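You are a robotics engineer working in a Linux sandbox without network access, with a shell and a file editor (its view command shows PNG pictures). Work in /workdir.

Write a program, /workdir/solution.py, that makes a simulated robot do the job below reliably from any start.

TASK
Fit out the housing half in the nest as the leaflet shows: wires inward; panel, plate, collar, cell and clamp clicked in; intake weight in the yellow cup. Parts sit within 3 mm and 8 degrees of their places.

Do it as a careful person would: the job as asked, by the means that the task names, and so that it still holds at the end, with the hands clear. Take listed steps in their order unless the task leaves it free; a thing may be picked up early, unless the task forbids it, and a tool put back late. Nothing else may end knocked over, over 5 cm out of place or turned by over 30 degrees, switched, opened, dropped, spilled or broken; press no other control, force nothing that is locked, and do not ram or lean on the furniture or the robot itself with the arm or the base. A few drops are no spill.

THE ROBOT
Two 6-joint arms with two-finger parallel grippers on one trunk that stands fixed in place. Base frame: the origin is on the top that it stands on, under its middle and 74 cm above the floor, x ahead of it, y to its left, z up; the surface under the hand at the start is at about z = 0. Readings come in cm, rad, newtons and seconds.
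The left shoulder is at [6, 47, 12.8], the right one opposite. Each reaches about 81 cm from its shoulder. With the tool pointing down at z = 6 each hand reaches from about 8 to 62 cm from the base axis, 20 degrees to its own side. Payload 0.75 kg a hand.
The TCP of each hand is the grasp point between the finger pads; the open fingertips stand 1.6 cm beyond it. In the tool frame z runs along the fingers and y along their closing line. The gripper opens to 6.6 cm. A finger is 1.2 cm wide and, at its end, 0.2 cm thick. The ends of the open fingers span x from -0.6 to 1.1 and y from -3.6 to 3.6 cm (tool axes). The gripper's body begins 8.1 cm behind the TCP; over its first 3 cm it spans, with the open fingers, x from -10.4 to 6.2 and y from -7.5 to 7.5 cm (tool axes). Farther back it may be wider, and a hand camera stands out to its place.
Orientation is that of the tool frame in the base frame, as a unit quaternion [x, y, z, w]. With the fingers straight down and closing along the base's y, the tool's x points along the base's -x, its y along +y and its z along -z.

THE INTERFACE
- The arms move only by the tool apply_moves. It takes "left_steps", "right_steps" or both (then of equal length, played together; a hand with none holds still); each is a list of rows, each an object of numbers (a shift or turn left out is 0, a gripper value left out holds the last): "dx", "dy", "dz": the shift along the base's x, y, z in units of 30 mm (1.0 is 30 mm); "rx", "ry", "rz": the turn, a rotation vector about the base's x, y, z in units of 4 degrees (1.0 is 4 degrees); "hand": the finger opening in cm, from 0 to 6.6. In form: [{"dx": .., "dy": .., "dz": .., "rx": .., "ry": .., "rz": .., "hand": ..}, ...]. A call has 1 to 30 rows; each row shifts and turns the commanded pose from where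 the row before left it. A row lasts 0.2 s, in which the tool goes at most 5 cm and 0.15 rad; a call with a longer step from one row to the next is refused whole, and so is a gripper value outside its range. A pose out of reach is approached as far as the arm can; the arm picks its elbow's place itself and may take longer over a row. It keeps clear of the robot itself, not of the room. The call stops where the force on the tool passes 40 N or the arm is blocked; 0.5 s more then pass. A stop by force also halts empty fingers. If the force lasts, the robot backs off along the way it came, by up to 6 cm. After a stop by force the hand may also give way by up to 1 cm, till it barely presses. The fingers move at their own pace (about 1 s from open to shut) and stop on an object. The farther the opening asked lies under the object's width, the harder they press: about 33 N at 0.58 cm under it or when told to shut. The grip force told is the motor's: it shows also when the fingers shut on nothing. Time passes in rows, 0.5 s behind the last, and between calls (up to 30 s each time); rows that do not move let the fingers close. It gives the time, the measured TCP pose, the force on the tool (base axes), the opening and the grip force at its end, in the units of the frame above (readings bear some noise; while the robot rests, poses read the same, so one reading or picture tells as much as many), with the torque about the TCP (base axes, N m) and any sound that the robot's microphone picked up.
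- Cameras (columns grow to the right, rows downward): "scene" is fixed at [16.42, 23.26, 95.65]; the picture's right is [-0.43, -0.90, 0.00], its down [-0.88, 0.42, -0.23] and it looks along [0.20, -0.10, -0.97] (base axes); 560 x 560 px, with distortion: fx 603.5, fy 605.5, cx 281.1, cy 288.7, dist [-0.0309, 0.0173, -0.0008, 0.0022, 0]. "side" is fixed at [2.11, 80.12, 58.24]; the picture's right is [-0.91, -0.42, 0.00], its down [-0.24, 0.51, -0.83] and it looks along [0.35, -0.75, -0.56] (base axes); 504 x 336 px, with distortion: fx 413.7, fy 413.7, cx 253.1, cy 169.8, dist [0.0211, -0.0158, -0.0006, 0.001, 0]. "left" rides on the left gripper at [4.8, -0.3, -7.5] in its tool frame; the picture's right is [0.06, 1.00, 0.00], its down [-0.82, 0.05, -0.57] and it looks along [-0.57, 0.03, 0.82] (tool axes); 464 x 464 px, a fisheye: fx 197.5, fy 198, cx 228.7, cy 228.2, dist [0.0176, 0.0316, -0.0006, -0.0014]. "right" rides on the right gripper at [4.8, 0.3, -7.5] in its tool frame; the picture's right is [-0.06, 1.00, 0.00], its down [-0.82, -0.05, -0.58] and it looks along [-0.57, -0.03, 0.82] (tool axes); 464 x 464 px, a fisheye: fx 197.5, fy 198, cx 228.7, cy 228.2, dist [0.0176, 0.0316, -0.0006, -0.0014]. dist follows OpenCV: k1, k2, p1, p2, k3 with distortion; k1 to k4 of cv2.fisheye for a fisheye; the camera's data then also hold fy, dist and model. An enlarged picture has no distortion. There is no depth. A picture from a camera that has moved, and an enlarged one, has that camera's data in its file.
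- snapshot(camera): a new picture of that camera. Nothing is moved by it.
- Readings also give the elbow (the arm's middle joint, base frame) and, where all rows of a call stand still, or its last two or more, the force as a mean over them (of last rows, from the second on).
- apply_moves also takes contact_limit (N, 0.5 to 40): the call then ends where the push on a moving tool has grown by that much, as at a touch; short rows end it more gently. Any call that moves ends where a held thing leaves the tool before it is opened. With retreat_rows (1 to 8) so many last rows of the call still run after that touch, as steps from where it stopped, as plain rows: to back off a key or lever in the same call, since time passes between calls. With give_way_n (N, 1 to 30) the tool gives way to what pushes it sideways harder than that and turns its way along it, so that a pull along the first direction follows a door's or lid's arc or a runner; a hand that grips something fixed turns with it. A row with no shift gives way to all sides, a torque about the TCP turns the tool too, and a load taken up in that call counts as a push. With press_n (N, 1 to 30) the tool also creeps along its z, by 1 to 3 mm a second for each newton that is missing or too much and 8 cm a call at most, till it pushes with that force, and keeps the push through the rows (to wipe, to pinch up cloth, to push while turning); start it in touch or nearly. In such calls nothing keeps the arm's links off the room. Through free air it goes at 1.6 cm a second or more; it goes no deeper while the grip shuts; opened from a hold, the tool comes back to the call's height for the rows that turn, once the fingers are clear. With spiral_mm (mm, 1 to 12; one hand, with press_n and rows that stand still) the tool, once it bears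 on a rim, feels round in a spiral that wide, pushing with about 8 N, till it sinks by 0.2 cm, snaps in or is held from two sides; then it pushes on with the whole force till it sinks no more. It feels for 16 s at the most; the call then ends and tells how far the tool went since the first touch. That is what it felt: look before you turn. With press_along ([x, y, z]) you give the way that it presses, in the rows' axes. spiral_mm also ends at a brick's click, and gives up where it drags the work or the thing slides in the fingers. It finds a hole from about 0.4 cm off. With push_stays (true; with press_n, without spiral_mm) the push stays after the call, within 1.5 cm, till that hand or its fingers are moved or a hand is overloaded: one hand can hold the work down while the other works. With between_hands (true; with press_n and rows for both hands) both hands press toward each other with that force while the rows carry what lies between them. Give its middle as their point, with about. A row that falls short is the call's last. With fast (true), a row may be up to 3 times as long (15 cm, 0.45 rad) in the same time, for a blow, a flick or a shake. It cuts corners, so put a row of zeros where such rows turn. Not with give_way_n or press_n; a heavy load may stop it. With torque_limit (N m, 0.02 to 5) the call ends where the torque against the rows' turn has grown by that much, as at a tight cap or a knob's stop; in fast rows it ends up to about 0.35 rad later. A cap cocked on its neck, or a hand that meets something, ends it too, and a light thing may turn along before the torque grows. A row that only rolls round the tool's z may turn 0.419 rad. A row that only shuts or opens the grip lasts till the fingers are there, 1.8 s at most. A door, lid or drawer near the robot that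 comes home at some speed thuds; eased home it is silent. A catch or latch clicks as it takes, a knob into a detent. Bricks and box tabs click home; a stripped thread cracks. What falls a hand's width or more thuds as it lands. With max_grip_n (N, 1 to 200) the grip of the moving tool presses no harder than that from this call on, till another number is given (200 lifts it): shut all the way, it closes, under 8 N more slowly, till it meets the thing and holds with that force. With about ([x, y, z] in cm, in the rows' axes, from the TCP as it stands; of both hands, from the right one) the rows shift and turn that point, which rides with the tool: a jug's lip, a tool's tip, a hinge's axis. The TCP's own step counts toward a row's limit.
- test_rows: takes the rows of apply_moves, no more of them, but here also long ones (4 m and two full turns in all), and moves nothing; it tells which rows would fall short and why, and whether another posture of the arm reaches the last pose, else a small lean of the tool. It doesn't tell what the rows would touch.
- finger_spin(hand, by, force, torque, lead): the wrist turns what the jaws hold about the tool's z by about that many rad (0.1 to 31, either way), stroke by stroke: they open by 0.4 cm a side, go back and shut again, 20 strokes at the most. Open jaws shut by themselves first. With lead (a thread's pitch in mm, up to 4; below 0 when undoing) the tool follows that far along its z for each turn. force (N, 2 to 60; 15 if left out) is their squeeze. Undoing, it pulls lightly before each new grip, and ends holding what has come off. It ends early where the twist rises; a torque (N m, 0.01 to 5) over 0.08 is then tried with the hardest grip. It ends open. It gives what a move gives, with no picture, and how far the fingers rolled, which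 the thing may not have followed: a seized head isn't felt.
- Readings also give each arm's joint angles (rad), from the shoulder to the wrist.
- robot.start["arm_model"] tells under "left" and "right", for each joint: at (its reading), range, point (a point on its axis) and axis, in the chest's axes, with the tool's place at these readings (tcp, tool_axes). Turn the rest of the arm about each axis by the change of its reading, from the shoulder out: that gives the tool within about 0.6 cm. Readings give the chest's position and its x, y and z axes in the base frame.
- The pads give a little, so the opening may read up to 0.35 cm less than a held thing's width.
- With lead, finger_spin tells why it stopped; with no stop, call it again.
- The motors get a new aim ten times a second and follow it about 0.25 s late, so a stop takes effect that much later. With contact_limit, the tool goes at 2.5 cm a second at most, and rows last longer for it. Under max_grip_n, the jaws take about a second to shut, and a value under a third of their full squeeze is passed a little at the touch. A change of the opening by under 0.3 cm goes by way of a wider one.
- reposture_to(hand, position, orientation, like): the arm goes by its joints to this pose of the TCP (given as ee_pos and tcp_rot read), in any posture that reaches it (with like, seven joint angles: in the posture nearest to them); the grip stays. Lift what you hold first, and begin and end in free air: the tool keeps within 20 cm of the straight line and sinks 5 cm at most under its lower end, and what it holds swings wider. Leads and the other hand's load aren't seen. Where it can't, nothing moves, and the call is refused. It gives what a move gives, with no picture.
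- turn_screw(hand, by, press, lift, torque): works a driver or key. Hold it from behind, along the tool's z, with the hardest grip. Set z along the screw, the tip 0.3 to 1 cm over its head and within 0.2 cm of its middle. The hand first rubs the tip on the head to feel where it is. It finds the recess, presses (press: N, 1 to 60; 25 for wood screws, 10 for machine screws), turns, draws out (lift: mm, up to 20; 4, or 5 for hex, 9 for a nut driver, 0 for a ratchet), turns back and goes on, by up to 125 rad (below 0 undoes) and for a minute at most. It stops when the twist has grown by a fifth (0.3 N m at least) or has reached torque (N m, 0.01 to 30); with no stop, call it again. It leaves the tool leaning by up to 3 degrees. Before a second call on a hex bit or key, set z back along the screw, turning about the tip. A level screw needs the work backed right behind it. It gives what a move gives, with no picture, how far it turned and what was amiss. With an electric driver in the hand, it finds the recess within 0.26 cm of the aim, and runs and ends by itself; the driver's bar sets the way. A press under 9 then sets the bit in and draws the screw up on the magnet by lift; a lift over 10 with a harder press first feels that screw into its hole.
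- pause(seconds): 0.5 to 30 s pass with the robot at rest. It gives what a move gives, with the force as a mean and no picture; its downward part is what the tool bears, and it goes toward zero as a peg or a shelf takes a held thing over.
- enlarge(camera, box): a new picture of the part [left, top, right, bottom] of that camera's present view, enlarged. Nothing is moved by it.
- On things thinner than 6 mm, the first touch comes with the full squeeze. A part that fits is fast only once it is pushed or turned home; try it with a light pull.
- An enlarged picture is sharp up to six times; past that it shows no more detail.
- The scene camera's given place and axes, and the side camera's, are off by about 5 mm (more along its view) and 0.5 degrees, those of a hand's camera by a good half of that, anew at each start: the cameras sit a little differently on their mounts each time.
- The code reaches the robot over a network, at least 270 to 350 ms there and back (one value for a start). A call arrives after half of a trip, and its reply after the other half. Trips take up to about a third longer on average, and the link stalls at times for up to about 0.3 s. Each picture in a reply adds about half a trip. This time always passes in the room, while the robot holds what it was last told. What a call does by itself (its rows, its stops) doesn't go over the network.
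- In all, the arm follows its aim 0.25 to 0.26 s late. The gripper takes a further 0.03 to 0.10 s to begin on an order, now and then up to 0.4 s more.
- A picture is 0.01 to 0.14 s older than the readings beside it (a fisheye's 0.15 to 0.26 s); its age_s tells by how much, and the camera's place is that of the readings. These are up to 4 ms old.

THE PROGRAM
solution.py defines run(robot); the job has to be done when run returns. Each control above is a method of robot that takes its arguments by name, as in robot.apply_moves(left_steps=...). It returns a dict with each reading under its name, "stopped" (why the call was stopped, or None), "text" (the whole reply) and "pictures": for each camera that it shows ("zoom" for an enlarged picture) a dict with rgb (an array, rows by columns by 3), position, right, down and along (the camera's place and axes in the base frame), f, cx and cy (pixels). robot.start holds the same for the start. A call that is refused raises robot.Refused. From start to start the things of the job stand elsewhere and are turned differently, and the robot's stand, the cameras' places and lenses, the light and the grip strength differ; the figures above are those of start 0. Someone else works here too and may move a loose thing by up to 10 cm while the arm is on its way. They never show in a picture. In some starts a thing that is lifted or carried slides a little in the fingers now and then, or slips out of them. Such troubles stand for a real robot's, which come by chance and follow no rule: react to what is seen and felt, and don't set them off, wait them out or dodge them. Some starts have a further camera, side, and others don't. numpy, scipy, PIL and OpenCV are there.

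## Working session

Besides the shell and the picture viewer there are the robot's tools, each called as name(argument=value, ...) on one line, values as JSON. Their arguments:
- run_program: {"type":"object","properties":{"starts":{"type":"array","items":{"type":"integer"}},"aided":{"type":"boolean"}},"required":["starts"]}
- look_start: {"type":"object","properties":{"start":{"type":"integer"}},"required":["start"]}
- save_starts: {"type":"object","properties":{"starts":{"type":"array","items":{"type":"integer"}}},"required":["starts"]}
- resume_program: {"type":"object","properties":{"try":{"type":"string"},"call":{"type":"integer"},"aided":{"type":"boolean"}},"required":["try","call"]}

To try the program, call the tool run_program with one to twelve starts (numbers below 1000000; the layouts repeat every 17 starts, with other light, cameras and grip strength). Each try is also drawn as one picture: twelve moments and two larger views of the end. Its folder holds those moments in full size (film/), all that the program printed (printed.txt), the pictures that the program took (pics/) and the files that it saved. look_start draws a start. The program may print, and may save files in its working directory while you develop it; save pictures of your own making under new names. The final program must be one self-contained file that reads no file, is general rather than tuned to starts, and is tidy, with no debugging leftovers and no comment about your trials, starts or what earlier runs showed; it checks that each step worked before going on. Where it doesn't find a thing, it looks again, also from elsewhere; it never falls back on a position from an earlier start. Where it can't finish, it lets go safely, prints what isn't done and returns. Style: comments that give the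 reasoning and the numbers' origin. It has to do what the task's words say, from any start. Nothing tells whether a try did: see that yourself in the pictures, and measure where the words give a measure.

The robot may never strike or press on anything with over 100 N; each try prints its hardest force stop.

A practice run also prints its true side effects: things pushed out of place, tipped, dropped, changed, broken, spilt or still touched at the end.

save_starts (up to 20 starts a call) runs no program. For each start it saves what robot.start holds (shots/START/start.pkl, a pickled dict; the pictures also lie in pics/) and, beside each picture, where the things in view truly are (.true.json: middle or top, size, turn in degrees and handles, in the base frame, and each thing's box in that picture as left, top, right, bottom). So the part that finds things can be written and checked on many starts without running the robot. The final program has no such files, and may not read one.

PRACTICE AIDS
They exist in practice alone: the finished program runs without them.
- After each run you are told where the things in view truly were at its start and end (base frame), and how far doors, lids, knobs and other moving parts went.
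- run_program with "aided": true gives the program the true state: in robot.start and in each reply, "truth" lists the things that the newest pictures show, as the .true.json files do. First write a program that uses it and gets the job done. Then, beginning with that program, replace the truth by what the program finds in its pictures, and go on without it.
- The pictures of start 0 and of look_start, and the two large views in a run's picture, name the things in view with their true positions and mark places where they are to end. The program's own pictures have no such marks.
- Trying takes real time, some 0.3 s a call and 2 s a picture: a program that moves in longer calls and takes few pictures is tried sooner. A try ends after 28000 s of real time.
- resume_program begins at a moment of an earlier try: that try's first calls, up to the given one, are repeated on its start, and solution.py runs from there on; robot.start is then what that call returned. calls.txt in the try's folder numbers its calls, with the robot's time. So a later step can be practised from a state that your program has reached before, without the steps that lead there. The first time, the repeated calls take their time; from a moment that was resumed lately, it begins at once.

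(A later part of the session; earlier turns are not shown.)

```bash
cd /workdir && cat src/g_job.py
```

```text
# ---------------------------------------------------------------- the job
# The table beside the board, where the housing came from, is free for standing the clamp up.
SPARE = shift(-7, 21, TABLE)


class Job(Hands):
    """The leaflet's steps. Each can be taken up again from whatever state a mishap has left."""
    again = 0  # how often the present step has gone wrong

    def begin(self):
        """Find the nest, and let each hand learn its camera's place and its own error over the bare board."""
        self.park(self.right)
        self.park(self.left)
        self.find_nest()
        self.find('housing')
        for arm, y in ((self.right, -9), (self.left, -3)):
            arm.move(hand(-9, 2 * y + 15 * (arm is self.left), 20), hand(-9, y, 6.5), speed=15, wobble=1.3)
            self.calibrate(arm)
            self.look(arm)
            if arm is self.right:
                self.park(arm)
        self.withdraw(self.left)

    def homes(self, name):
        """Where a part can be put to be taken afresh, each with a cost."""
        if name == 'clamp':
            return [(cost, SPARE @ shift(z=height) @ turn('ZX', (yaw, tilt))) for yaw in range(-180, 180, 30)
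                    for cost, height, tilt in ((0, .9, 0), (8, .8, 90), (8, .8, -90))]
        if name == 'pump':
            return [(abs(roll) / 5, CRADLES[name] @ turn('y', roll)) for roll in (0, -30, 30, -60, 60)]
        if name in OVALS:
            # Once the panel is fitted, its cradle serves the plate too. Where the hand has no room to slant, an oval is
            # first laid on the table beside the tray, which is just within its wires' reach.
            cradles = [(0, CRADLES[name])] + [(1, CRADLES['panel'])] * ('panel' in self.inside)
            return cradles + [(8, shift(7.5, 14.4, TABLE + .35) @ turn('x', tilt)) for tilt in (90, -90)] + self.flat_spots(name)
        return [(0, CRADLES[name])]

    def flat_spots(self, name):
        """The three nearest places where an oval can lie flat with room for a finger at each end."""
        pose, heights, found = self.poses[name], self.relief(name), []
        flat = levelled(pose, 0) @ turn('x', 90 * np.sign(pose[2, 1]))
        for move in sorted(lattice([3, 3, 0, 0, 0, 0], [.6] * 6), key=np.linalg.norm)[9:]:
            under = heights_over(heights, corners_of(name, twist(move) @ flat))
            spot = shift(*move[:2], .07 - under.min()) @ flat
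            # Nothing stands higher under it than what bears most of it.
            if np.quantile(under, .35) < under.min() + .1 and room(heights, hand(*spot[:3, 3], heading(spot) + 90), 6.6 + .6) > .2:
                found.append((12 + np.linalg.norm(move), spot))
        return found[:3]

    def handy(self, name):
        """Whether a part lies so that it can be taken with its usual hold."""
        pose, hold = self.poses[name], USUAL[name]
        if name in ('pump', 'collar'):
            # Both hands have to fit, and the tube must not be strained.
            cm, degrees = apart(pose, CRADLES[name])
            return cm < 1.2 and degrees < 16
        tool = pose @ hold.grip
        return (pose[2, 2] > np.cos(np.radians(25)) and room(self.relief(name), tool, hold.width + 1.4) > .05
                and self.left.reaches(tool) and self.left.reaches(shift(z=4.5) @ tool))

    def present(self, name):
        """Find a part if it is not known, and put it back the right way up if it lies awkwardly."""
        for _ in range(4):
            if name not in self.poses:
                self.find(name)
            pose = self.poses[name]
            if name in ('cell', 'collar'):
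                # Round, so any side may count as the top.
                self.poses[name] = pose @ turn('x', -np.degrees(np.arctan2(pose[2, 1], pose[2, 2])))
            if name == 'clamp' and abs(heading(pose)) > 90:
                # Alike from both ends, so the nearer way round will do.
                self.poses[name] = pose @ turn('z', 180)
            if self.handy(name):
                return
            self.shift_part(name, self.homes(name))
        raise Trouble(f'the {name} will not lie so that it can be taken')

    def fetch(self, arm, name, *heights):
        if arm.held != name:
            self.present(name)
            if self.again and not any(other.held for other in self.arms):
                # A mishap, or putting it right, may have pulled at the housing by the wires.
                self.seat_housing()
            for other in self.arms:
                if other is not arm and not other.held:
                    self.park(other)
            self.pick(arm, name, USUAL[name], *heights)

    def click(self, arm):
        """A part snaps in under some 5 N; the second push is for one that rubs."""
        name = arm.held
        for newtons in (9, 14):
            if not arm.snapped:
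                arm.press(self.over(arm, 0), newtons)
        if not arm.snapped:
            raise Trouble(f'the {name} did not click in')
        self.inside.add(name)
        self.let_go(arm)

    def housing_sits(self, pose):
        """Barrel and handle are within 2.5 mm of their places, and no corner rides on a stop."""
        points = np.array([(0, 0, 0), (-6, 0, 0), (0, -10, 0), (0, 10, 0), (-13, 8, 0)])
        off = put(pose, points) - points
        return np.linalg.norm(off[:2, :2], axis=1).max() < .25 and off[:, 2].max() < .35

    def check_housing(self):
        """A look from the left hand, which leaves the housing's height open."""
        arm = self.left
        if distance(arm.pose, shift(-3)) > 16:
            arm.move(hand(-5, 3, 7, -40), speed=12)
        self.level.discard('housing')
        self.see(arm, 'housing')
        if self.housing_sits(self.poses['housing']):
            self.expect('housing', levelled(self.poses['housing'], 0))
        return 'housing' in self.level

    def seat_housing(self):
        """A push can drive the light housing up the stops' chamfers, so this is done again after each part."""
        arm = self.left
        if not arm.held:
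            if 'housing' not in self.poses:
                self.find('housing')
            near = distance(self.poses['housing'], PLACES['housing']) < 1.5
            if near and self.check_housing():
                return
            self.pick(arm, 'housing', USUAL['housing'], (4, 2.5) if near else (8, 2.5), 2.5)
        cm, degrees = apart(arm.pose @ arm.in_hand, PLACES['housing'])
        if cm < 1 and degrees < 4:
            self.carry([arm], .6, [.6], [.4])
            self.bring([arm], (.3,))
        else:
            self.carry([arm], 4.5, [4.5], [3])
            self.bring([arm], (2.2, 1.5), .15)
        arm.move(self.over(arm, 0), speed=3, wobble=1)
        self.let_go(arm, 2)
        self.poses['housing'] = self.last['housing']
        if not self.check_housing():
            raise Trouble('the housing does not sit in the nest')

    def seat(self, name, clear, way, heights, *looks):
        arm = self.left
        if name not in self.inside:
            self.fetch(arm, name, *looks)
            self.carry([arm], clear, *way)
            if name in OVALS:
                # The way ends outside the housing, over the brown board, where a slide in the fingers shows.
                self.see(arm, name)
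                way = [way[-1][:1], [2]]
                if self.again:
                    # Wires that have got across the slot are drawn back inward.
                    way[:1] = [7, 0, 4 * OVALS[name]], [3.5, 0, 3 * OVALS[name]]
                arm.move(*(self.over(arm, *point) for point in way), speed=6, wobble=1.3)
            self.bring([arm], heights)
            self.click(arm)

    def seat_cell(self):
        self.seat('cell', 4, ([4], [2.5]), (1.6, .8))

    def seat_collar(self):
        """A short tube ties the collar to the pump, so a hand takes each and they travel together."""
        left, right = self.arms
        if 'collar' not in self.inside:
            if not (left.held and right.held):
                self.put_back()
                self.present('pump')
                self.present('collar')
                self.fetch(left, 'pump')
                right.move(shift(0, -14, 11) @ CRADLES['collar'] @ USUAL['collar'].grip, speed=15)
                self.pick(right, 'collar', USUAL['collar'])
            self.forget('weight')
            self.carry(self.arms, 5, [5], [2.8])
            self.bring(self.arms, (1.8, .9))
            self.click(right)
        if right.pose[1, 3] > -20:
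            right.move(shift(0, -10, 8) @ right.pose)
        self.park(right)

    def lay(self, name, cm, gap):
        """A part that does not click is looked at, and lifted into its place again till it lies this near to it."""
        arm = self.left
        for _ in range(4):
            if name not in self.poses or self.look(arm, name)[name] < SEEN:
                self.forget(name)
                self.find(name)
            pose = self.poses[name]
            if name == 'weight':
                pose = self.poses[name] = pose @ turn('y', np.degrees(np.arctan2(pose[2, 0], pose[2, 2])))
            if (np.array(apart(pose, self.place(name))) < [cm, 6]).all():
                return
            arm = self.shift_part(name, [(0, self.place(name))], gap)
            self.expect(name, self.place(name))
        raise Trouble(f'the {name} does not lie in its place')

    def seat_pump(self):
        """The fingers don't fit into the pump's box, so it is let go 6 mm over its bed."""
        arm = self.left
        if 'pump' not in self.inside:
            if arm.held:
                self.bring([arm], (.6,))
                self.let_go(arm)
                self.expect('pump', self.place('pump'))
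            self.lay('pump', .28, .6)
            self.forget('pump')
            self.inside.add('pump')

    def seat_clamp(self):
        self.seat('clamp', 6, ([6], [3.2]), (2.2, 1), (6, 2.5))

    def seat_weight(self):
        """Its tube is so bent that the weight has come down in the cup along with the collar, as a rule."""
        arm = self.left
        self.expect('weight', PLACES['weight'])
        arm.move(shift(z=2) @ arm.pose, shift(z=4) @ PLACES['weight'] @ USUAL['weight'].grip, wobble=1.3, gap=4)
        self.lay('weight', .22, .1)
        self.park(self.right)

    def seat_panel(self):
        """The lamp's wires lie behind the pump's cradle and would catch on its horns. The panel rises as the cell's
        wires slacken, and goes 2.5 cm too far, so that they are drawn over the horns and come down by the housing."""
        self.seat('panel', 3.2, ([7, 7], [9, 2], [7, -2.5, 2], [3, -2.5, 2]), (1, .5))

    def seat_plate(self):
        self.seat('plate', 3.5, ([3.5, 0, -2.3],), (1, .5))

    def put_back(self):
        """Return what is held to where it can be taken afresh. The light collar cannot drag the pump far."""
        arms = [arm for arm in self.arms if arm.held]
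        names = [arm.held for arm in arms]
        if names == ['collar'] and arms[0].goal is None and distance(arms[0].pose, CRADLES['collar']) > 3.5:
            self.lower(arms[0])
        elif arms:
            usual = dict(CRADLES, clamp=SPARE @ shift(z=.9))
            self.set_down({arm: usual[arm.held] if arm.goal is None else arm.goal for arm in arms})
        for name in names:
            self.forget(name)

    def recover(self):
        """After a mishap, see what is still in the fingers. One that has failed three times is put back, for a new hold."""
        for arm in self.arms:
            if arm.held:
                arm.fingers(0)
                if not arm.grips():
                    # What has fallen may have dragged its partner along.
                    if arm.held in ('pump', 'collar'):
                        self.forget('pump')
                        self.forget('collar')
                    self.let_go(arm)
            elif arm.pose[2, 3] < 4:
                self.withdraw(arm)
        stays = self.left.held == 'housing' or self.left.held == 'pump' and 'collar' in self.inside
        if self.again % 3 == 0 and not stays or any(arm.held and arm.goal is not None for arm in self.arms):
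            self.put_back()

    def faults(self):
        """The things that are not in their places, as the scene camera shows it. They are marked to be done anew."""
        seen = self.survey()
        self.poses['housing'], share = seen['housing']
        wrong = set() if share > SEEN and self.housing_sits(self.poses['housing']) else {'housing'}
        for name in ORDER[1:]:
            pose, share = seen.get(name, (np.eye(4), 0))
            cm, degrees = apart(pose, self.place(name))
            if share < (SEEN if name == 'weight' else .6) or cm > .27 or degrees > 7:
                wrong.add(name)
                if name in self.inside:
                    self.inside.remove(name)
                    self.last[name] = self.place(name)
        return [name for name in ORDER if name in wrong]

    def finish(self):
        """Leave nothing in the fingers, and the hands clear."""
        for arm in self.arms[::-1]:
            if arm.held:
                self.lower(arm)
        for arm in self.arms[::-1]:
            self.park(arm)


ORDER = 'housing', 'cell', 'collar', 'pump', 'clamp', 'weight', 'panel', 'plate'
STEPS = dict(housing=[Job.seat_housing], cell=[Job.seat_cell, Job.seat_housing], collar=[Job.seat_collar],
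             pump=[Job.seat_pump, Job.seat_housing], clamp=[Job.seat_clamp, Job.seat_housing], weight=[Job.seat_weight],
             panel=[Job.seat_panel], plate=[Job.seat_plate])
ATTEMPTS = 6


def attempt(job, step):
    for job.again in range(ATTEMPTS):
        try:
            if job.again:
                job.recover()
            step(job)
            return True
        except (Trouble, job.robot.Refused) as trouble:
            print(step.__name__, trouble)
    return False


def work(job):
    """Returns what is left undone."""
    undone = list(ORDER)
    if attempt(job, Job.begin):
        for _ in range(3):
            while undone:
                if not all(attempt(job, step) for step in STEPS[undone[0]]):
                    return undone
                undone.pop(0)
            undone = job.faults()
            if not undone:
                break
    return undone


def run(robot):
    job = Job(robot)
    undone = work(job)
    attempt(job, Job.finish)
    print('Not done: ' + ', '.join(undone) if undone else 'Done.')
```

```bash
cd /workdir && cat src/f_hands.py src/e_look.py
```

```text
# ---------------------------------------------------------------- handling
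# A hold is the tool's pose in a thing's frame, the thing's width between the pads, how much less firm it is than
# the best, and how far (cm) the thing may be carried with it.
Hold = namedtuple('Hold', 'grip width cost far', defaults=[0, np.inf])
# The holds for fitting. They keep the fingertips out of the housing's pockets and off the wires and tubes. The lean
# lets the camera see past the fingers, brings the far cradles within reach and parts the hands on pump and collar.
USUAL = dict(housing=Hold(hand(-7.5, 1.27, -1.1, -2.8), 1.5), cell=Hold(hand(0, -.3, .35, 90), 5.04),
             pump=Hold(hand(0, 2.2, -.35, 90, 25), 2.42), collar=Hold(hand(0, .2, .6, -90, 25), 1.7),
             clamp=Hold(hand(0, .2, .5, -90, 25), 3.6), weight=Hold(hand(0, 2.3, -.3, -90), .6),
             panel=Hold(hand(.4, 0, 1.25, 180, 25), .57), plate=Hold(hand(.4, 0, 1.25, 180, 25), .47))
PALE = 'collar', 'panel', 'plate'
SLANT = 53  # degrees; at more, the hand's camera comes as low as the fingertips


def holds(points, yaw, width, lean, depths, turns=(np.eye(4),), asides=(0,)):
    """Holds round these points, with the fingertips so deep past them and their middle so far aside. They face either
    way, lean by up to `lean` degrees, and come in each of these turns. What is listed first is firmest."""
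    return [Hold(turned @ shift(*point) @ turn('ZY', (way, leant)) @ hand(.3 + aside, 0, -depth), width,
                 3 * (depths[0] - depth) + .3 * points.index(point) + abs(aside))
            for point in points for way in (yaw, yaw - 180) for leant in range(-lean, lean + 1, 5) for depth in depths
            for turned in turns for aside in asides]


def oval_holds(name):
    """By the faces, by the ends, or across the middle. To stand up an oval that lies flat, the hand takes it by the ends
    and slants by 45 degrees, so that only a corner of each fingertip gets low enough. Across the middle, a finger
    pinches the wires; that serves only to shift an oval whose end lies against something."""
    across = holds([(x, 0, 0) for x in (0, -.7, .7, -1.3, 1.3, -1.9, 1.9)], 0, 3.35, 15, (.15, 0), [turn('x', 90), turn('x', -90)])
    return (holds([(0, 0, 1.25)], 0, USUAL[name].width, 50, (0,)) + holds([(0, 0, 0)], 90, 5.64, 140, (.4, .2, .1), asides=(0, -.4, .4))
            + [hold._replace(cost=hold.cost + 5, far=3.5) for hold in across])


# The holds for picking up a part that has fallen.
HOLDS = dict(
    cell=holds([(x, 0, 0) for x in (0, -1, 1)], 0, 1.43, 30, (.4, .2)) + holds([(0, 0, 0)], 90, 5.04, 25, (-.1, -.35)),
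    pump=holds([(0, y, 0) for y in (2.2, 1.2, .2)], 90, 2.42, 25, (.4, .2), [turn('y', roll) for roll in range(-90, 91, 10)]),
    collar=holds([(0, 0, 0)], 90, 1.7, 25, (-.6,)) + holds([(-.2, 0, 0)], 0, 2.55, 90, (.4, .2)),
    clamp=holds([(0, 0, .5)], 90, 3.6, 140, (.3, 0, -.3)),
    weight=holds([(0, y, 0) for y in (2, 1.2, 2.6)], 90, .62, 25, (.35,)) + holds([(0, 0, 0)], 90, 1.44, 15, (.3, 0, -.25)),
    **{name: oval_holds(name) for name in OVALS})


class Hands(Bench):
    """Picking up, carrying and setting down."""

    def relief(self, without):
        return relief({name: pose for name, pose in self.resting().items() if name != without})

    def pick(self, arm, name, hold, heights=(2.2,), opening=1.4):
        """Look at the thing from each of these heights, then take it."""
        def over(height):
            # The fingers come down beside the thing, as nearly from above as their closing line allows.
            tool = self.poses[name] @ hold.grip
            return shift(*height * unit([0, 0, 1] - tool[:3, 1] * tool[2, 1])) @ tool

        way = filter(arm.reaches, [over(heights[0]) @ shift(z=-3)])
        arm.move(*way, over(heights[0]), wobble=1.3, gap=hold.width + opening)
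        for height in heights[1:]:
            self.see(arm, name)
            settle({arm: over(height)}, .25)
        self.see(arm, name)
        if not arm.is_at(over(heights[-1]), .4):
            settle({arm: over(heights[-1])}, .25)
            self.see(arm, name)
        wanted = over(0)
        self.forget(name)
        settle({arm: wanted}, .15)
        arm.fingers(0)
        # The pads centre the thing and square it up; along them it stays where it was.
        offset = untwist(inv(arm.pose @ TIP) @ wanted @ TIP) * [1, 0, 1, 0, 1, 0]
        arm.held, arm.width, arm.goal, arm.snapped = name, hold.width, None, False
        arm.gripped = arm.in_hand = TIP @ twist(offset) @ inv(hold.grip @ TIP)
        if not arm.grips():
            raise Trouble(f'the fingers missed the {name}')

    def let_go(self, arm, wider=.8):
        """Open a little, so as not to shove what stands near, and rise from the thing."""
        self.last[arm.held], arm.held = arm.pose @ arm.in_hand, None
        arm.fingers(arm.width + wider)
        self.withdraw(arm)

    def withdraw(self, arm):
        tool = arm.pose
        arm.move(shift(*4.5 * unit([0, 0, 1] - tool[:3, 1] * tool[2, 1])) @ tool, speed=5)

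    def place(self, name):
        return PLACES[name] if name in ('housing', 'weight') else self.poses['housing'] @ PLACES[name]

    def over(self, arm, height, x=0, y=0):
        """The tool's pose that has the held thing so high over where it is bound for, and so far aside."""
        # The collar's flange has to pass the inner end of its seat, and the right hand skids 1.4 mm that way as it presses.
        goal = shift(.22 * (arm.held == 'collar')) @ self.place(arm.held) if arm.goal is None else arm.goal
        return shift(x, y, height) @ goal @ inv(arm.in_hand)

    def carry(self, arms, clear, *way):
        """Lift what the arms hold to the height `clear` over where it is bound for, and take it along a way
        of (height, x, y) from there."""
        rises = {arm: self.over(arm, clear)[2, 3] - arm.pose[2, 3] for arm in arms}
        if max(rises.values()) > .2:
            move({arm: [shift(z=max(rise, 0)) @ arm.pose] for arm, rise in rises.items()}, speed=5)
        move({arm: [self.over(arm, *point) for point in way] for arm in arms}, speed=6, wobble=1.3)

    def bring(self, arms, heights, within=.1):
        """Lower what the arms hold by stages, with a look before each."""
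        for height in heights:
            for arm in arms:
                if not arm.grips():
                    raise Trouble(f'the {arm.held} has left the fingers')
                if arm.goal is None:
                    # Over the white housing a white part shows too few edges to be measured anew.
                    self.see(arm, arm.held, trusting=arm.held in PALE)
                else:
                    self.look(arm, arm.held)
            settle({arm: self.over(arm, height) for arm in arms}, within if height == heights[-1] else .2)

    def set_down(self, goals, gap=.15):
        """Take what each of these arms holds to a pose, and let it go this high over it."""
        arms = list(goals)
        for arm in arms:
            arm.goal = goals[arm]
        now, goal = arm.pose @ arm.in_hand, arm.goal
        if distance(now, goal) < 1.5 and apart(now, goal)[1] < 20:
            self.carry(arms, 1.3, [1.3])
            self.bring(arms, (gap,))
        else:
            # 4 cm over the housing's rim, the longest part clears all that is fitted.
            clear = max(4, min(now[2, 3] + 2.5, 5)) - goal[2, 3]
            self.carry(arms, clear, [clear], [2.4])
            self.bring(arms, (1.5,))
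            if arm.held in OVALS and goal[2, 2] > .9:
                # The cradle's slot is only 2 mm wider than the oval, so it is felt for from side to side.
                self.look(arm, arm.held)
                zigzag = [self.over(arm, height, 0, .3 * (-1) ** i) for i, height in enumerate(np.linspace(.9, .1, 6))]
                arm.move(*zigzag, self.over(arm, 0), speed=1.5, wobble=1)
            else:
                self.bring(arms, (gap,))
        for arm in arms[::-1]:
            self.let_go(arm)

    def lower(self, arm):
        """Set the held thing down on whatever is straight under it."""
        heights, corners = self.relief(arm.held), corners_of(arm.held, arm.pose @ arm.in_hand)
        fall = min(heights_over(heights, corners).min(), room(heights, arm.pose, arm.gap + .8)) - .2
        if fall > 0:
            arm.move(shift(z=-fall) @ arm.pose, speed=3)
        self.let_go(arm)

    def plan(self, name, goals):
        """The arm, hold and goal with which a part can be taken as it lies and set down, with the gripper clear
        of all else at both ends and as upright as may be. Each goal comes with a cost."""
        pose, heights, plans = self.poses[name], self.relief(name), []
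        for hold in HOLDS[name]:
            start = pose @ hold.grip
            if slant(start) < SLANT and (spare := min(room(heights, start, hold.width + way) for way in (0, 1, 1.3))) > 0:
                for cost, goal in goals:
                    end = goal @ hold.grip
                    if distance(pose, goal) < hold.far and slant(end) < SLANT \
                            and room(heights, shift(z=.15) @ end, hold.width + .8) > .05:
                        # A hand that slants by 30 degrees is as unwelcome as 2 mm less room or a half turn.
                        cost += (slant(start) ** 2 + slant(end) ** 2) / 1000 + apart(start, end)[1] / 200
                        hidden = inv(hold.grip)[0, 3] < -1
                        plans.append((cost + hold.cost + hidden - 4 * min(spare, .3), hold, goal))
        for _, hold, goal in sorted(plans, key=lambda plan: plan[0]):
            ends = pose @ hold.grip, goal @ hold.grip
            for arm in self.arms:
                if all(arm.reaches(shift(z=z) @ end) for z in (4.5, 0) for end in ends) \
                        and abs(arm.solve(ends[0])[0][5] - arm.solve(ends[1])[0][5]) < 3:
                    return arm, hold, goal
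        raise Trouble(f'the {name} lies out of the fingers\' reach')

    def shift_part(self, name, goals, gap=.15):
        """Take a part as it lies and set it down at one of these goals. How it then lies has to be seen anew."""
        arm, hold, goal = self.plan(name, goals)
        for other in self.arms:
            if other is not arm:
                self.park(other)
        self.pick(arm, name, hold, (3.5, 2), opening=1)
        self.set_down({arm: goal}, gap)
        return arm


# ---------------------------------------------------------------- looking
BENCH = (-30, 25, -35, 50)  # the part of the table, round the nest, that is searched for loose things
SEEN = .45  # a thing that is there shows 0.6 of its edges or more; chance lines up 0.4 at the most
# Beside its own shoulder each hand is out of the scene camera's way (base frame).
PARKS = dict(left=hand(16, 64, 28, yaw=-40), right=hand(22, -32, 28))


def levelled(pose, height):
    return shift(*pose[:2, 3], height) @ turn('z', heading(pose))


def distance(a, b):
    """Between two poses, as seen from above."""
    return np.linalg.norm((a - b)[:2, 3])


def right_way_up(view, name, pose):
    """An oval's outline is alike from both faces. The wired one bears a green or a yellow circuit board,
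    while the other is black and white."""
    facing = unit(put(inv(pose), view.pose[:3, 3]))[1]
    face = np.array([oval(.2 * np.sign(facing), 1.8 * size, 1.1 * size) for size in np.linspace(.4, 1, 8)])
    red, green, blue = cv2.split(sample(np.float32(view.rgb), view.project(put(pose, face))))
    wired = np.mean(np.minimum(red, blue) < .75 * green - 3) > .15
    return pose @ turn('x', 180) if abs(facing) > .5 and wired != (facing * OVALS[name] > 0) else pose


class Bench:
    """What is known of the things, and the ways to find out more."""

    def __init__(self, robot):
        self.robot = robot
        self.left, self.right = self.arms = Arm(robot, 'left'), Arm(robot, 'right')
        self.poses = {}      # where each resting thing was last seen
        self.level = set()   # those of them whose height and tilt are given by what they lie on
        self.inside = set()  # the parts that are seated in the housing
        self.last = {}       # where things were before they went out of sight

    def expect(self, name, pose):
        self.poses[name] = pose
        self.level.add(name)

    def forget(self, name):
        self.level.discard(name)
        if name in self.poses:
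            self.last[name] = self.poses.pop(name)

    def resting(self):
        """The poses of all that rests, with the parts that are seated in the housing."""
        inside = self.inside if 'housing' in self.poses else ()
        return {**self.poses, **{name: self.poses['housing'] @ PLACES[name] for name in inside}}

    def park(self, arm):
        if apart(arm.read, PARKS[arm.side])[0] > 5:
            if arm.pose[2, 3] < 9:
                # Back along the fingers first, away from the work, as far as the arm reaches.
                with suppress(Trouble):
                    arm.move(shift(z=max(5 - arm.pose[2, 3], 0)) @ arm.pose @ shift(z=-4), speed=6)
            arm.move(arm.base @ PARKS[arm.side], speed=15)

    def scene(self, point=None, radius=0):
        """The scene camera's view; with a point, the part round it, enlarged."""
        if point is None:
            self.wide = view = take(self.robot, 'scene')
        else:
            view = take(self.robot, 'scene', box_round(self.wide, point, radius))
        view.pose = self.scene_pose
        return view

    def find_nest(self):
        view = take(self.robot, 'scene')
        spot = spots(view, *SHAPES['nest'], 1, (5, 60, -45, 60), .5, range(0, 180, 5), 1)[0] @ shift(z=-BOARD)
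        ways = spot, spot @ shift(*2 * np.mean(BOARD_RIM, 0)) @ turn('z', 180)
        seen, share = fit_best([view], 'nest', ways, spread_of([1, 1, .7], [.5, .5, 3]), (1.2, .6, .3, .2))
        if share < .6:
            raise Trouble('the nest is not in sight')
        # What tilts the nest or lifts it off the table is the camera's own error.
        self.scene_pose = inv(seen) @ view.told
        ray = unit(seen[:3, 3] - view.told[:3, 3])
        place = seen[:3, 3] + ray * (-TABLE - seen[2, 3]) / ray[2]
        self.left.base = self.right.base = inv(shift(*place) @ turn('z', heading(seen)))
        for name, pose in dict(CRADLES, nest=np.eye(4)).items():
            self.expect(name, pose)

    def find(self, name):
        """A clear sight ends the search; else the best of the fair ones will do."""
        for arm in self.arms:
            self.park(arm)
        wide = self.scene()
        if name == 'housing':
            return self.find_housing(wide)
        best = .55
        for pose, share, level in chain(self.clamps_on_table(wide) if name == 'clamp' else (), self.fallen(name)):
            if share > best:
                best, self.poses[name] = share, pose
                self.level = self.level | {name} if level else self.level - {name}
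            if best > (.6 if level else .7):
                return
        if name not in self.poses:
            raise Trouble(f'the {name} is not in sight')

    def find_housing(self, view):
        """It lies on the table, 1 cm lower than in the nest, or tipped by the board or a stop under it."""
        guesses = [spot @ shift(z=.5) for spot in spots(view, *SHAPES['housing'], -1.5, BENCH, .4, range(0, 360, 5), 2)]
        pose, share = fit_best([view], 'housing', guesses, spread_of([1, 1, .4], [2, 2, 3]), (.6, .3, .2))
        if share < SEEN:
            raise Trouble('the housing is not in sight')
        self.poses['housing'] = pose

    def clamps_on_table(self, wide):
        """Poses of the clamp on its feet or on its side, each with its share. Black on dark green is faint from afar,
        so the likeliest spots are each enlarged."""
        def on_table(pose):
            return heights_over(heights, put(levelled(pose, TABLE), box(-1, 1, -1, 1, 0, 0))).min() > -.1

        # Its origin is 0.9 cm over its feet and 0.8 cm from its sides.
        ways = [shift(z=height) @ turn('ZX', (yaw, tilt))
                for height, tilt, span in ((.9, 0, 90), (.8, 90, 180)) for yaw in range(-span, span, 10)]
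        heights = relief(self.resting())
        likeliest = list(filter(on_table, spots(wide, *SHAPES['clamp'], TABLE + 2, BENCH, .2, range(-90, 90, 10), 24)))
        for spot in [self.last[name] for name in self.last if name == 'clamp'] + likeliest[:8]:
            spot = shift(*spot[:2, 3], TABLE)
            view = self.scene(spot[:3, 3] + UP, 7)
            guesses = hunt([view], 'clamp', [spot @ way for way in ways], lattice([4, 4, 0, 0, 0, 0], [.15] * 6), .15)
            # The shifts were across the line of sight; slide each guess along that line, back onto the table.
            sight = view.pose[:3, 3] - spot[:3, 3]
            guesses = [shift(*sight * (TABLE + .8 + .1 * guess[2, 2] - guess[2, 3]) / sight[2]) @ guess for guess in guesses[:5]]
            pose, share = fit_best([view], 'clamp', guesses, spread_of([.2, .2, .03], [.3, .3, 6]), (.25, .15, .1))
            if on_table(pose):
                yield pose, share, True

    def fallen(self, name):
        """Poses of a part that has fallen, each with its share. It lies within some 8 cm of where it was, at any height
        and tilt. The scene camera shows roughly where; with two slanting views from the hand, the whole pose shows."""
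        if name not in self.last:
            return
        spot, heights = levelled(self.last[name], -1), relief(self.resting())
        others = {other: pose for other, pose in self.resting().items() if other not in ('nest', 'housing')}
        above = self.scene(spot[:3, 3], 11.5)
        above.hiders = [(MODELS[other], pose) for other, pose in others.items()]
        likely = hunt([above], name, [spot @ way for way in ATTITUDES[name][::2]], lattice([8, 8, 0, 0, 0, 0], [.25] * 6), .25)
        taken = list(others.values())
        for _ in range(3):
            # The leaflet, past the tray's far edge, is full of pictures of the parts.
            likely = [pose for pose in likely if pose[0, 3] < 18 and all(distance(pose, other) > 1.2 for other in taken)]
            if not likely:
                return
            taken.append(likely[0])
            middle = likely[0][:3, 3]
            views = self.views_of(middle)
            pose, share = self.pose_in(views, name, [shift(*middle - spot[:3, 3]) @ spot @ way for way in ATTITUDES[name]])
            # The housing's white edges can pass for a part that is sunk in it.
            if np.mean(heights_over(heights, corners_of(name, pose)) < -.5) < .2:
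                yield right_way_up(views[0], name, pose) if name in OVALS else pose, share, False

    def views_of(self, point):
        """Enlarged views of a point: from above, and from two sides that a hand has room for."""
        for arm in self.arms:
            self.park(arm)
        views, heights = [self.scene(point, 5)], relief(self.resting())
        # 4 cm back, the fingers are out of the way and the camera looks down at about 45 degrees.
        stands = [hand(*point[:2], 5, yaw, lean) @ shift(x=4) for lean in (-8, 10) for yaw in (-90, 0, -160, 60)]
        for arm in self.arms:
            for stand in [stand for stand in stands if arm.reaches(stand) and room(heights, stand, 6.6) > 1][:2]:
                arm.move(stand, gap=6.6, speed=12)
                self.look(arm)
                views.append(arm.picture(box_round(self.near, point, 5.5)))
            if len(views) > 1:
                break
        return views

    def pose_in(self, views, name, guesses):
        guesses = hunt(views, name, guesses, lattice([.8, .8, 2.1, 0, 0, 0], [.2, .2, .3, 1, 1, 1]), .2)
        for view in views:
            view.hiders = view.hiders + [(MODELS[other], pose) for other, pose in self.resting().items()]
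        return fit_best(views, name, guesses[:10], spread_of(.3, 8), (.4, .25, .15, .1))

    def look(self, arm, focus=None, trusting=False):
        """Take pictures from the hand, and learn from them where the hand and the housing are. The thing in
        `focus` is enlarged and measured too. Returns the share of each thing's edges that agree."""
        doubt, self.near = arm.doubt.copy(), arm.picture()
        shares = self.locate(arm, [self.near], 'housing' if arm.held == 'housing' else None)
        if focus and focus != 'housing':
            pose = arm.pose @ arm.in_hand if focus == arm.held else self.poses[focus]
            close = arm.picture(box_round(self.near, pose[:3, 3], 4))
            arm.doubt = doubt
            shares = self.locate(arm, [self.near, close], focus, trusting)
        return shares

    def see(self, arm, name, trusting=False):
        """Measure a thing. When `trusting`, a held thing is taken to sit in the fingers as it did."""
        if self.look(arm, name, trusting)[name] < SEEN and not trusting:
            self.forget(name)
            raise Trouble(f'the {name} is not where it should be')

    def freedom(self, arm, name, pose, trusting):
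        """How a thing may have moved since it was last seen, and the moves to try if it has gone farther."""
        if name == arm.held:
            # Between flat pads a thing can only slide along them and turn about their closing line.
            # Such a turn does not show where that line is the axis of the round cell or collar.
            tilt = 0 if name in ('cell', 'collar') and abs(arm.gripped[1, 0]) > .9 else 3 if name == 'housing' else 1
            spread = spread_of([.15, .04, .08], [1, tilt + .01, 1.5]) * (.05 if trusting else 4 if name == 'housing' else 1)
            return Freedom([name], arm.pose @ TIP, spread), lattice([.9, 0, .9, 0, .42 * bool(tilt), 0], [.15, 1, .3, 1, .07, 1])
        # The housing is light and has play in the nest, so it may always have slid a little.
        cm, degrees, names = (.15, 1, [name, *self.inside]) if name == 'housing' else (.25, 4, [name])
        tipped = spread_of(.3, 2) if name == 'housing' else spread_of(.15, 3)
        spread = spread_of([cm, cm, .03], [.3, .3, degrees]) if name in self.level else tipped
        farther = lattice([1.5, 1.5, 0, 0, 0, .07 * degrees], [.15, .15, 1, 1, 1, .018 * degrees])
        return Freedom(names, shift(*pose[:3, 3]), spread), farther

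    def locate(self, arm, views, focus, trusting=False):
        tool, resting = arm.pose, self.resting()
        carried = {other.held: other.pose @ other.gripped for other in self.arms if other.held}
        poses = {**resting, **{name: pose for name, pose in carried.items() if name == focus}}
        hiders = self.left.hiders() + self.right.hiders() + [(MODELS[name], carried[name]) for name in set(carried) - {focus}]
        for view in views:
            view.pose, view.hiders = tool @ arm.mount, hiders
        loose = {name: self.freedom(arm, name, poses[name], trusting) for name in ('housing', focus) if name in poses}
        effect = arm.effect(arm.angles)
        prior = effect @ arm.doubt @ effect.T
        # An error of the hand shows as a move of all that rests, the other way.
        pivot = frame(arm.base[:3, :3], tool[:3, 3])
        freedoms = [freedom for freedom, _ in loose.values()] + [Freedom(list(resting), pivot, prior)]
        moves = np.zeros((len(freedoms), 6))
        if len(views) > 1:
            match = fit(views, poses, freedoms, (.4, .25, .12, .07))
        else:
            # Any such error looks much like a turn of the camera, so only turns are tried: by all edges,
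            # then by each thing's alone, in case another has moved.
            span, eye = np.clip(3 * np.sqrt(np.trace(prior[3:, 3:]) / 3) + .02, .05, .16), views[0].pose
            turns = lattice([0, 0, 0, span, span, .6 * span], [1, 1, 1, .016, .016, .03])
            matches = []
            for guides in (resting, *({name: pose} for name, pose in self.poses.items())):
                moves[-1] = untwist(inv(pivot) @ eye @ twist(search(views[0], guides, eye, turns, .35)) @ inv(eye) @ pivot)
                matches.append(fit(views, poses, freedoms, (.7, .45, .3, .15, .1), moves))
                if matches[-1].shares['nest'] > .65:
                    break
            match = max(matches, key=lambda match: match.counts.total())
        for index, (name, (freedom, farther)) in enumerate(loose.items()):
            if match.shares[name] < .6 and name == (focus or 'housing') and not trusting:
                moved = match.poses[name] @ inv(poses[name]) @ freedom.pivot
                far = search(views[-1], {name: match.poses[name]}, moved, farther, .2)
                moves = match.moves.copy()
                moves[index] = untwist(twist(moves[index]) @ twist(far))
                wider = [*freedoms[:index], freedom._replace(spread=freedom.spread + np.diag(moves[index] ** 2)), *freedoms[index + 1:]]
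                match = max(match, fit(views, poses, wider, (.3, .2, .12, .07), moves), key=lambda match: match.counts.total())
        back = inv(match.poses['nest'])
        arm.learn(back @ tool, match.spreads[-1])
        for name in loose:
            if match.shares[name] < SEEN and not trusting and name == focus:
                continue
            if name == arm.held:
                arm.in_hand = inv(tool) @ match.poses[name]
                # Small differences are the fit's own errors, and must not add up from look to look.
                if name == 'housing' or (np.array(apart(arm.in_hand, arm.gripped)) > [.3, 5]).any():
                    arm.gripped = arm.in_hand
            else:
                step = step_between(self.poses[name], back @ match.poses[name])
                self.poses[name] = stepped(self.poses[name], step * [1, 1, 0, 0, 0, 1] if name in self.level else step)
        for view in views:
            view.pose = arm.pose @ arm.mount
        return match.shares

    def survey(self):
        """Measure all that rests once more, with the scene camera. Returns each thing's pose and share."""
        for arm in self.arms:
            self.park(arm)
        views = [self.scene(np.array([x, y, 0]), 8.5) for x, y in ((-2, -9), (0, 5), (-9, 5))]
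        poses = self.resting()
        # From straight above, heights do not show; a part that has jumped out of its seat has moved aside too.
        freedoms = [Freedom([name, *self.inside] if name == 'housing' else [name], shift(*pose[:3, 3]),
                            spread_of([.15, .15, .01], [.1, .1, 2])) for name, pose in poses.items() if name != 'nest']
        match = fit(views, poses, freedoms + [Freedom(list(poses), np.eye(4), spread_of([.05, .05, .01], .05))], (.4, .3, .2, .12, .08))
        return {name: (inv(match.poses['nest']) @ match.poses[name], match.shares[name]) for name in poses}

    def calibrate(self, arm):
        """The camera sits some 3 mm off its told place. The black fingers over the brown board show by how much."""
        for gap in (6.6, 3):
            arm.fingers(gap)
            view = arm.picture()
            view.pose = arm.mount
            view = arm.picture(box_round(view, TIP[:3, 3], 4.8))
            view.pose, view.hiders = arm.mount, []
            fingers = finger_poses(np.eye(4), arm.gap)
            start = search(view, fingers, arm.mount, lattice([.8, .8, .9, 0, 0, 0], [.1, .1, .3, 1, 1, 1]), .12)
            match = fit([view], fingers, [Freedom(fingers, arm.mount, spread_of(.5, .05))], (.25, .12, .06, .04), [start])
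            if min(match.shares.values()) > .6:
                arm.mount = arm.mount @ inv(twist(match.moves[0]))
                return
        raise Trouble('the fingers are not in sight')
```

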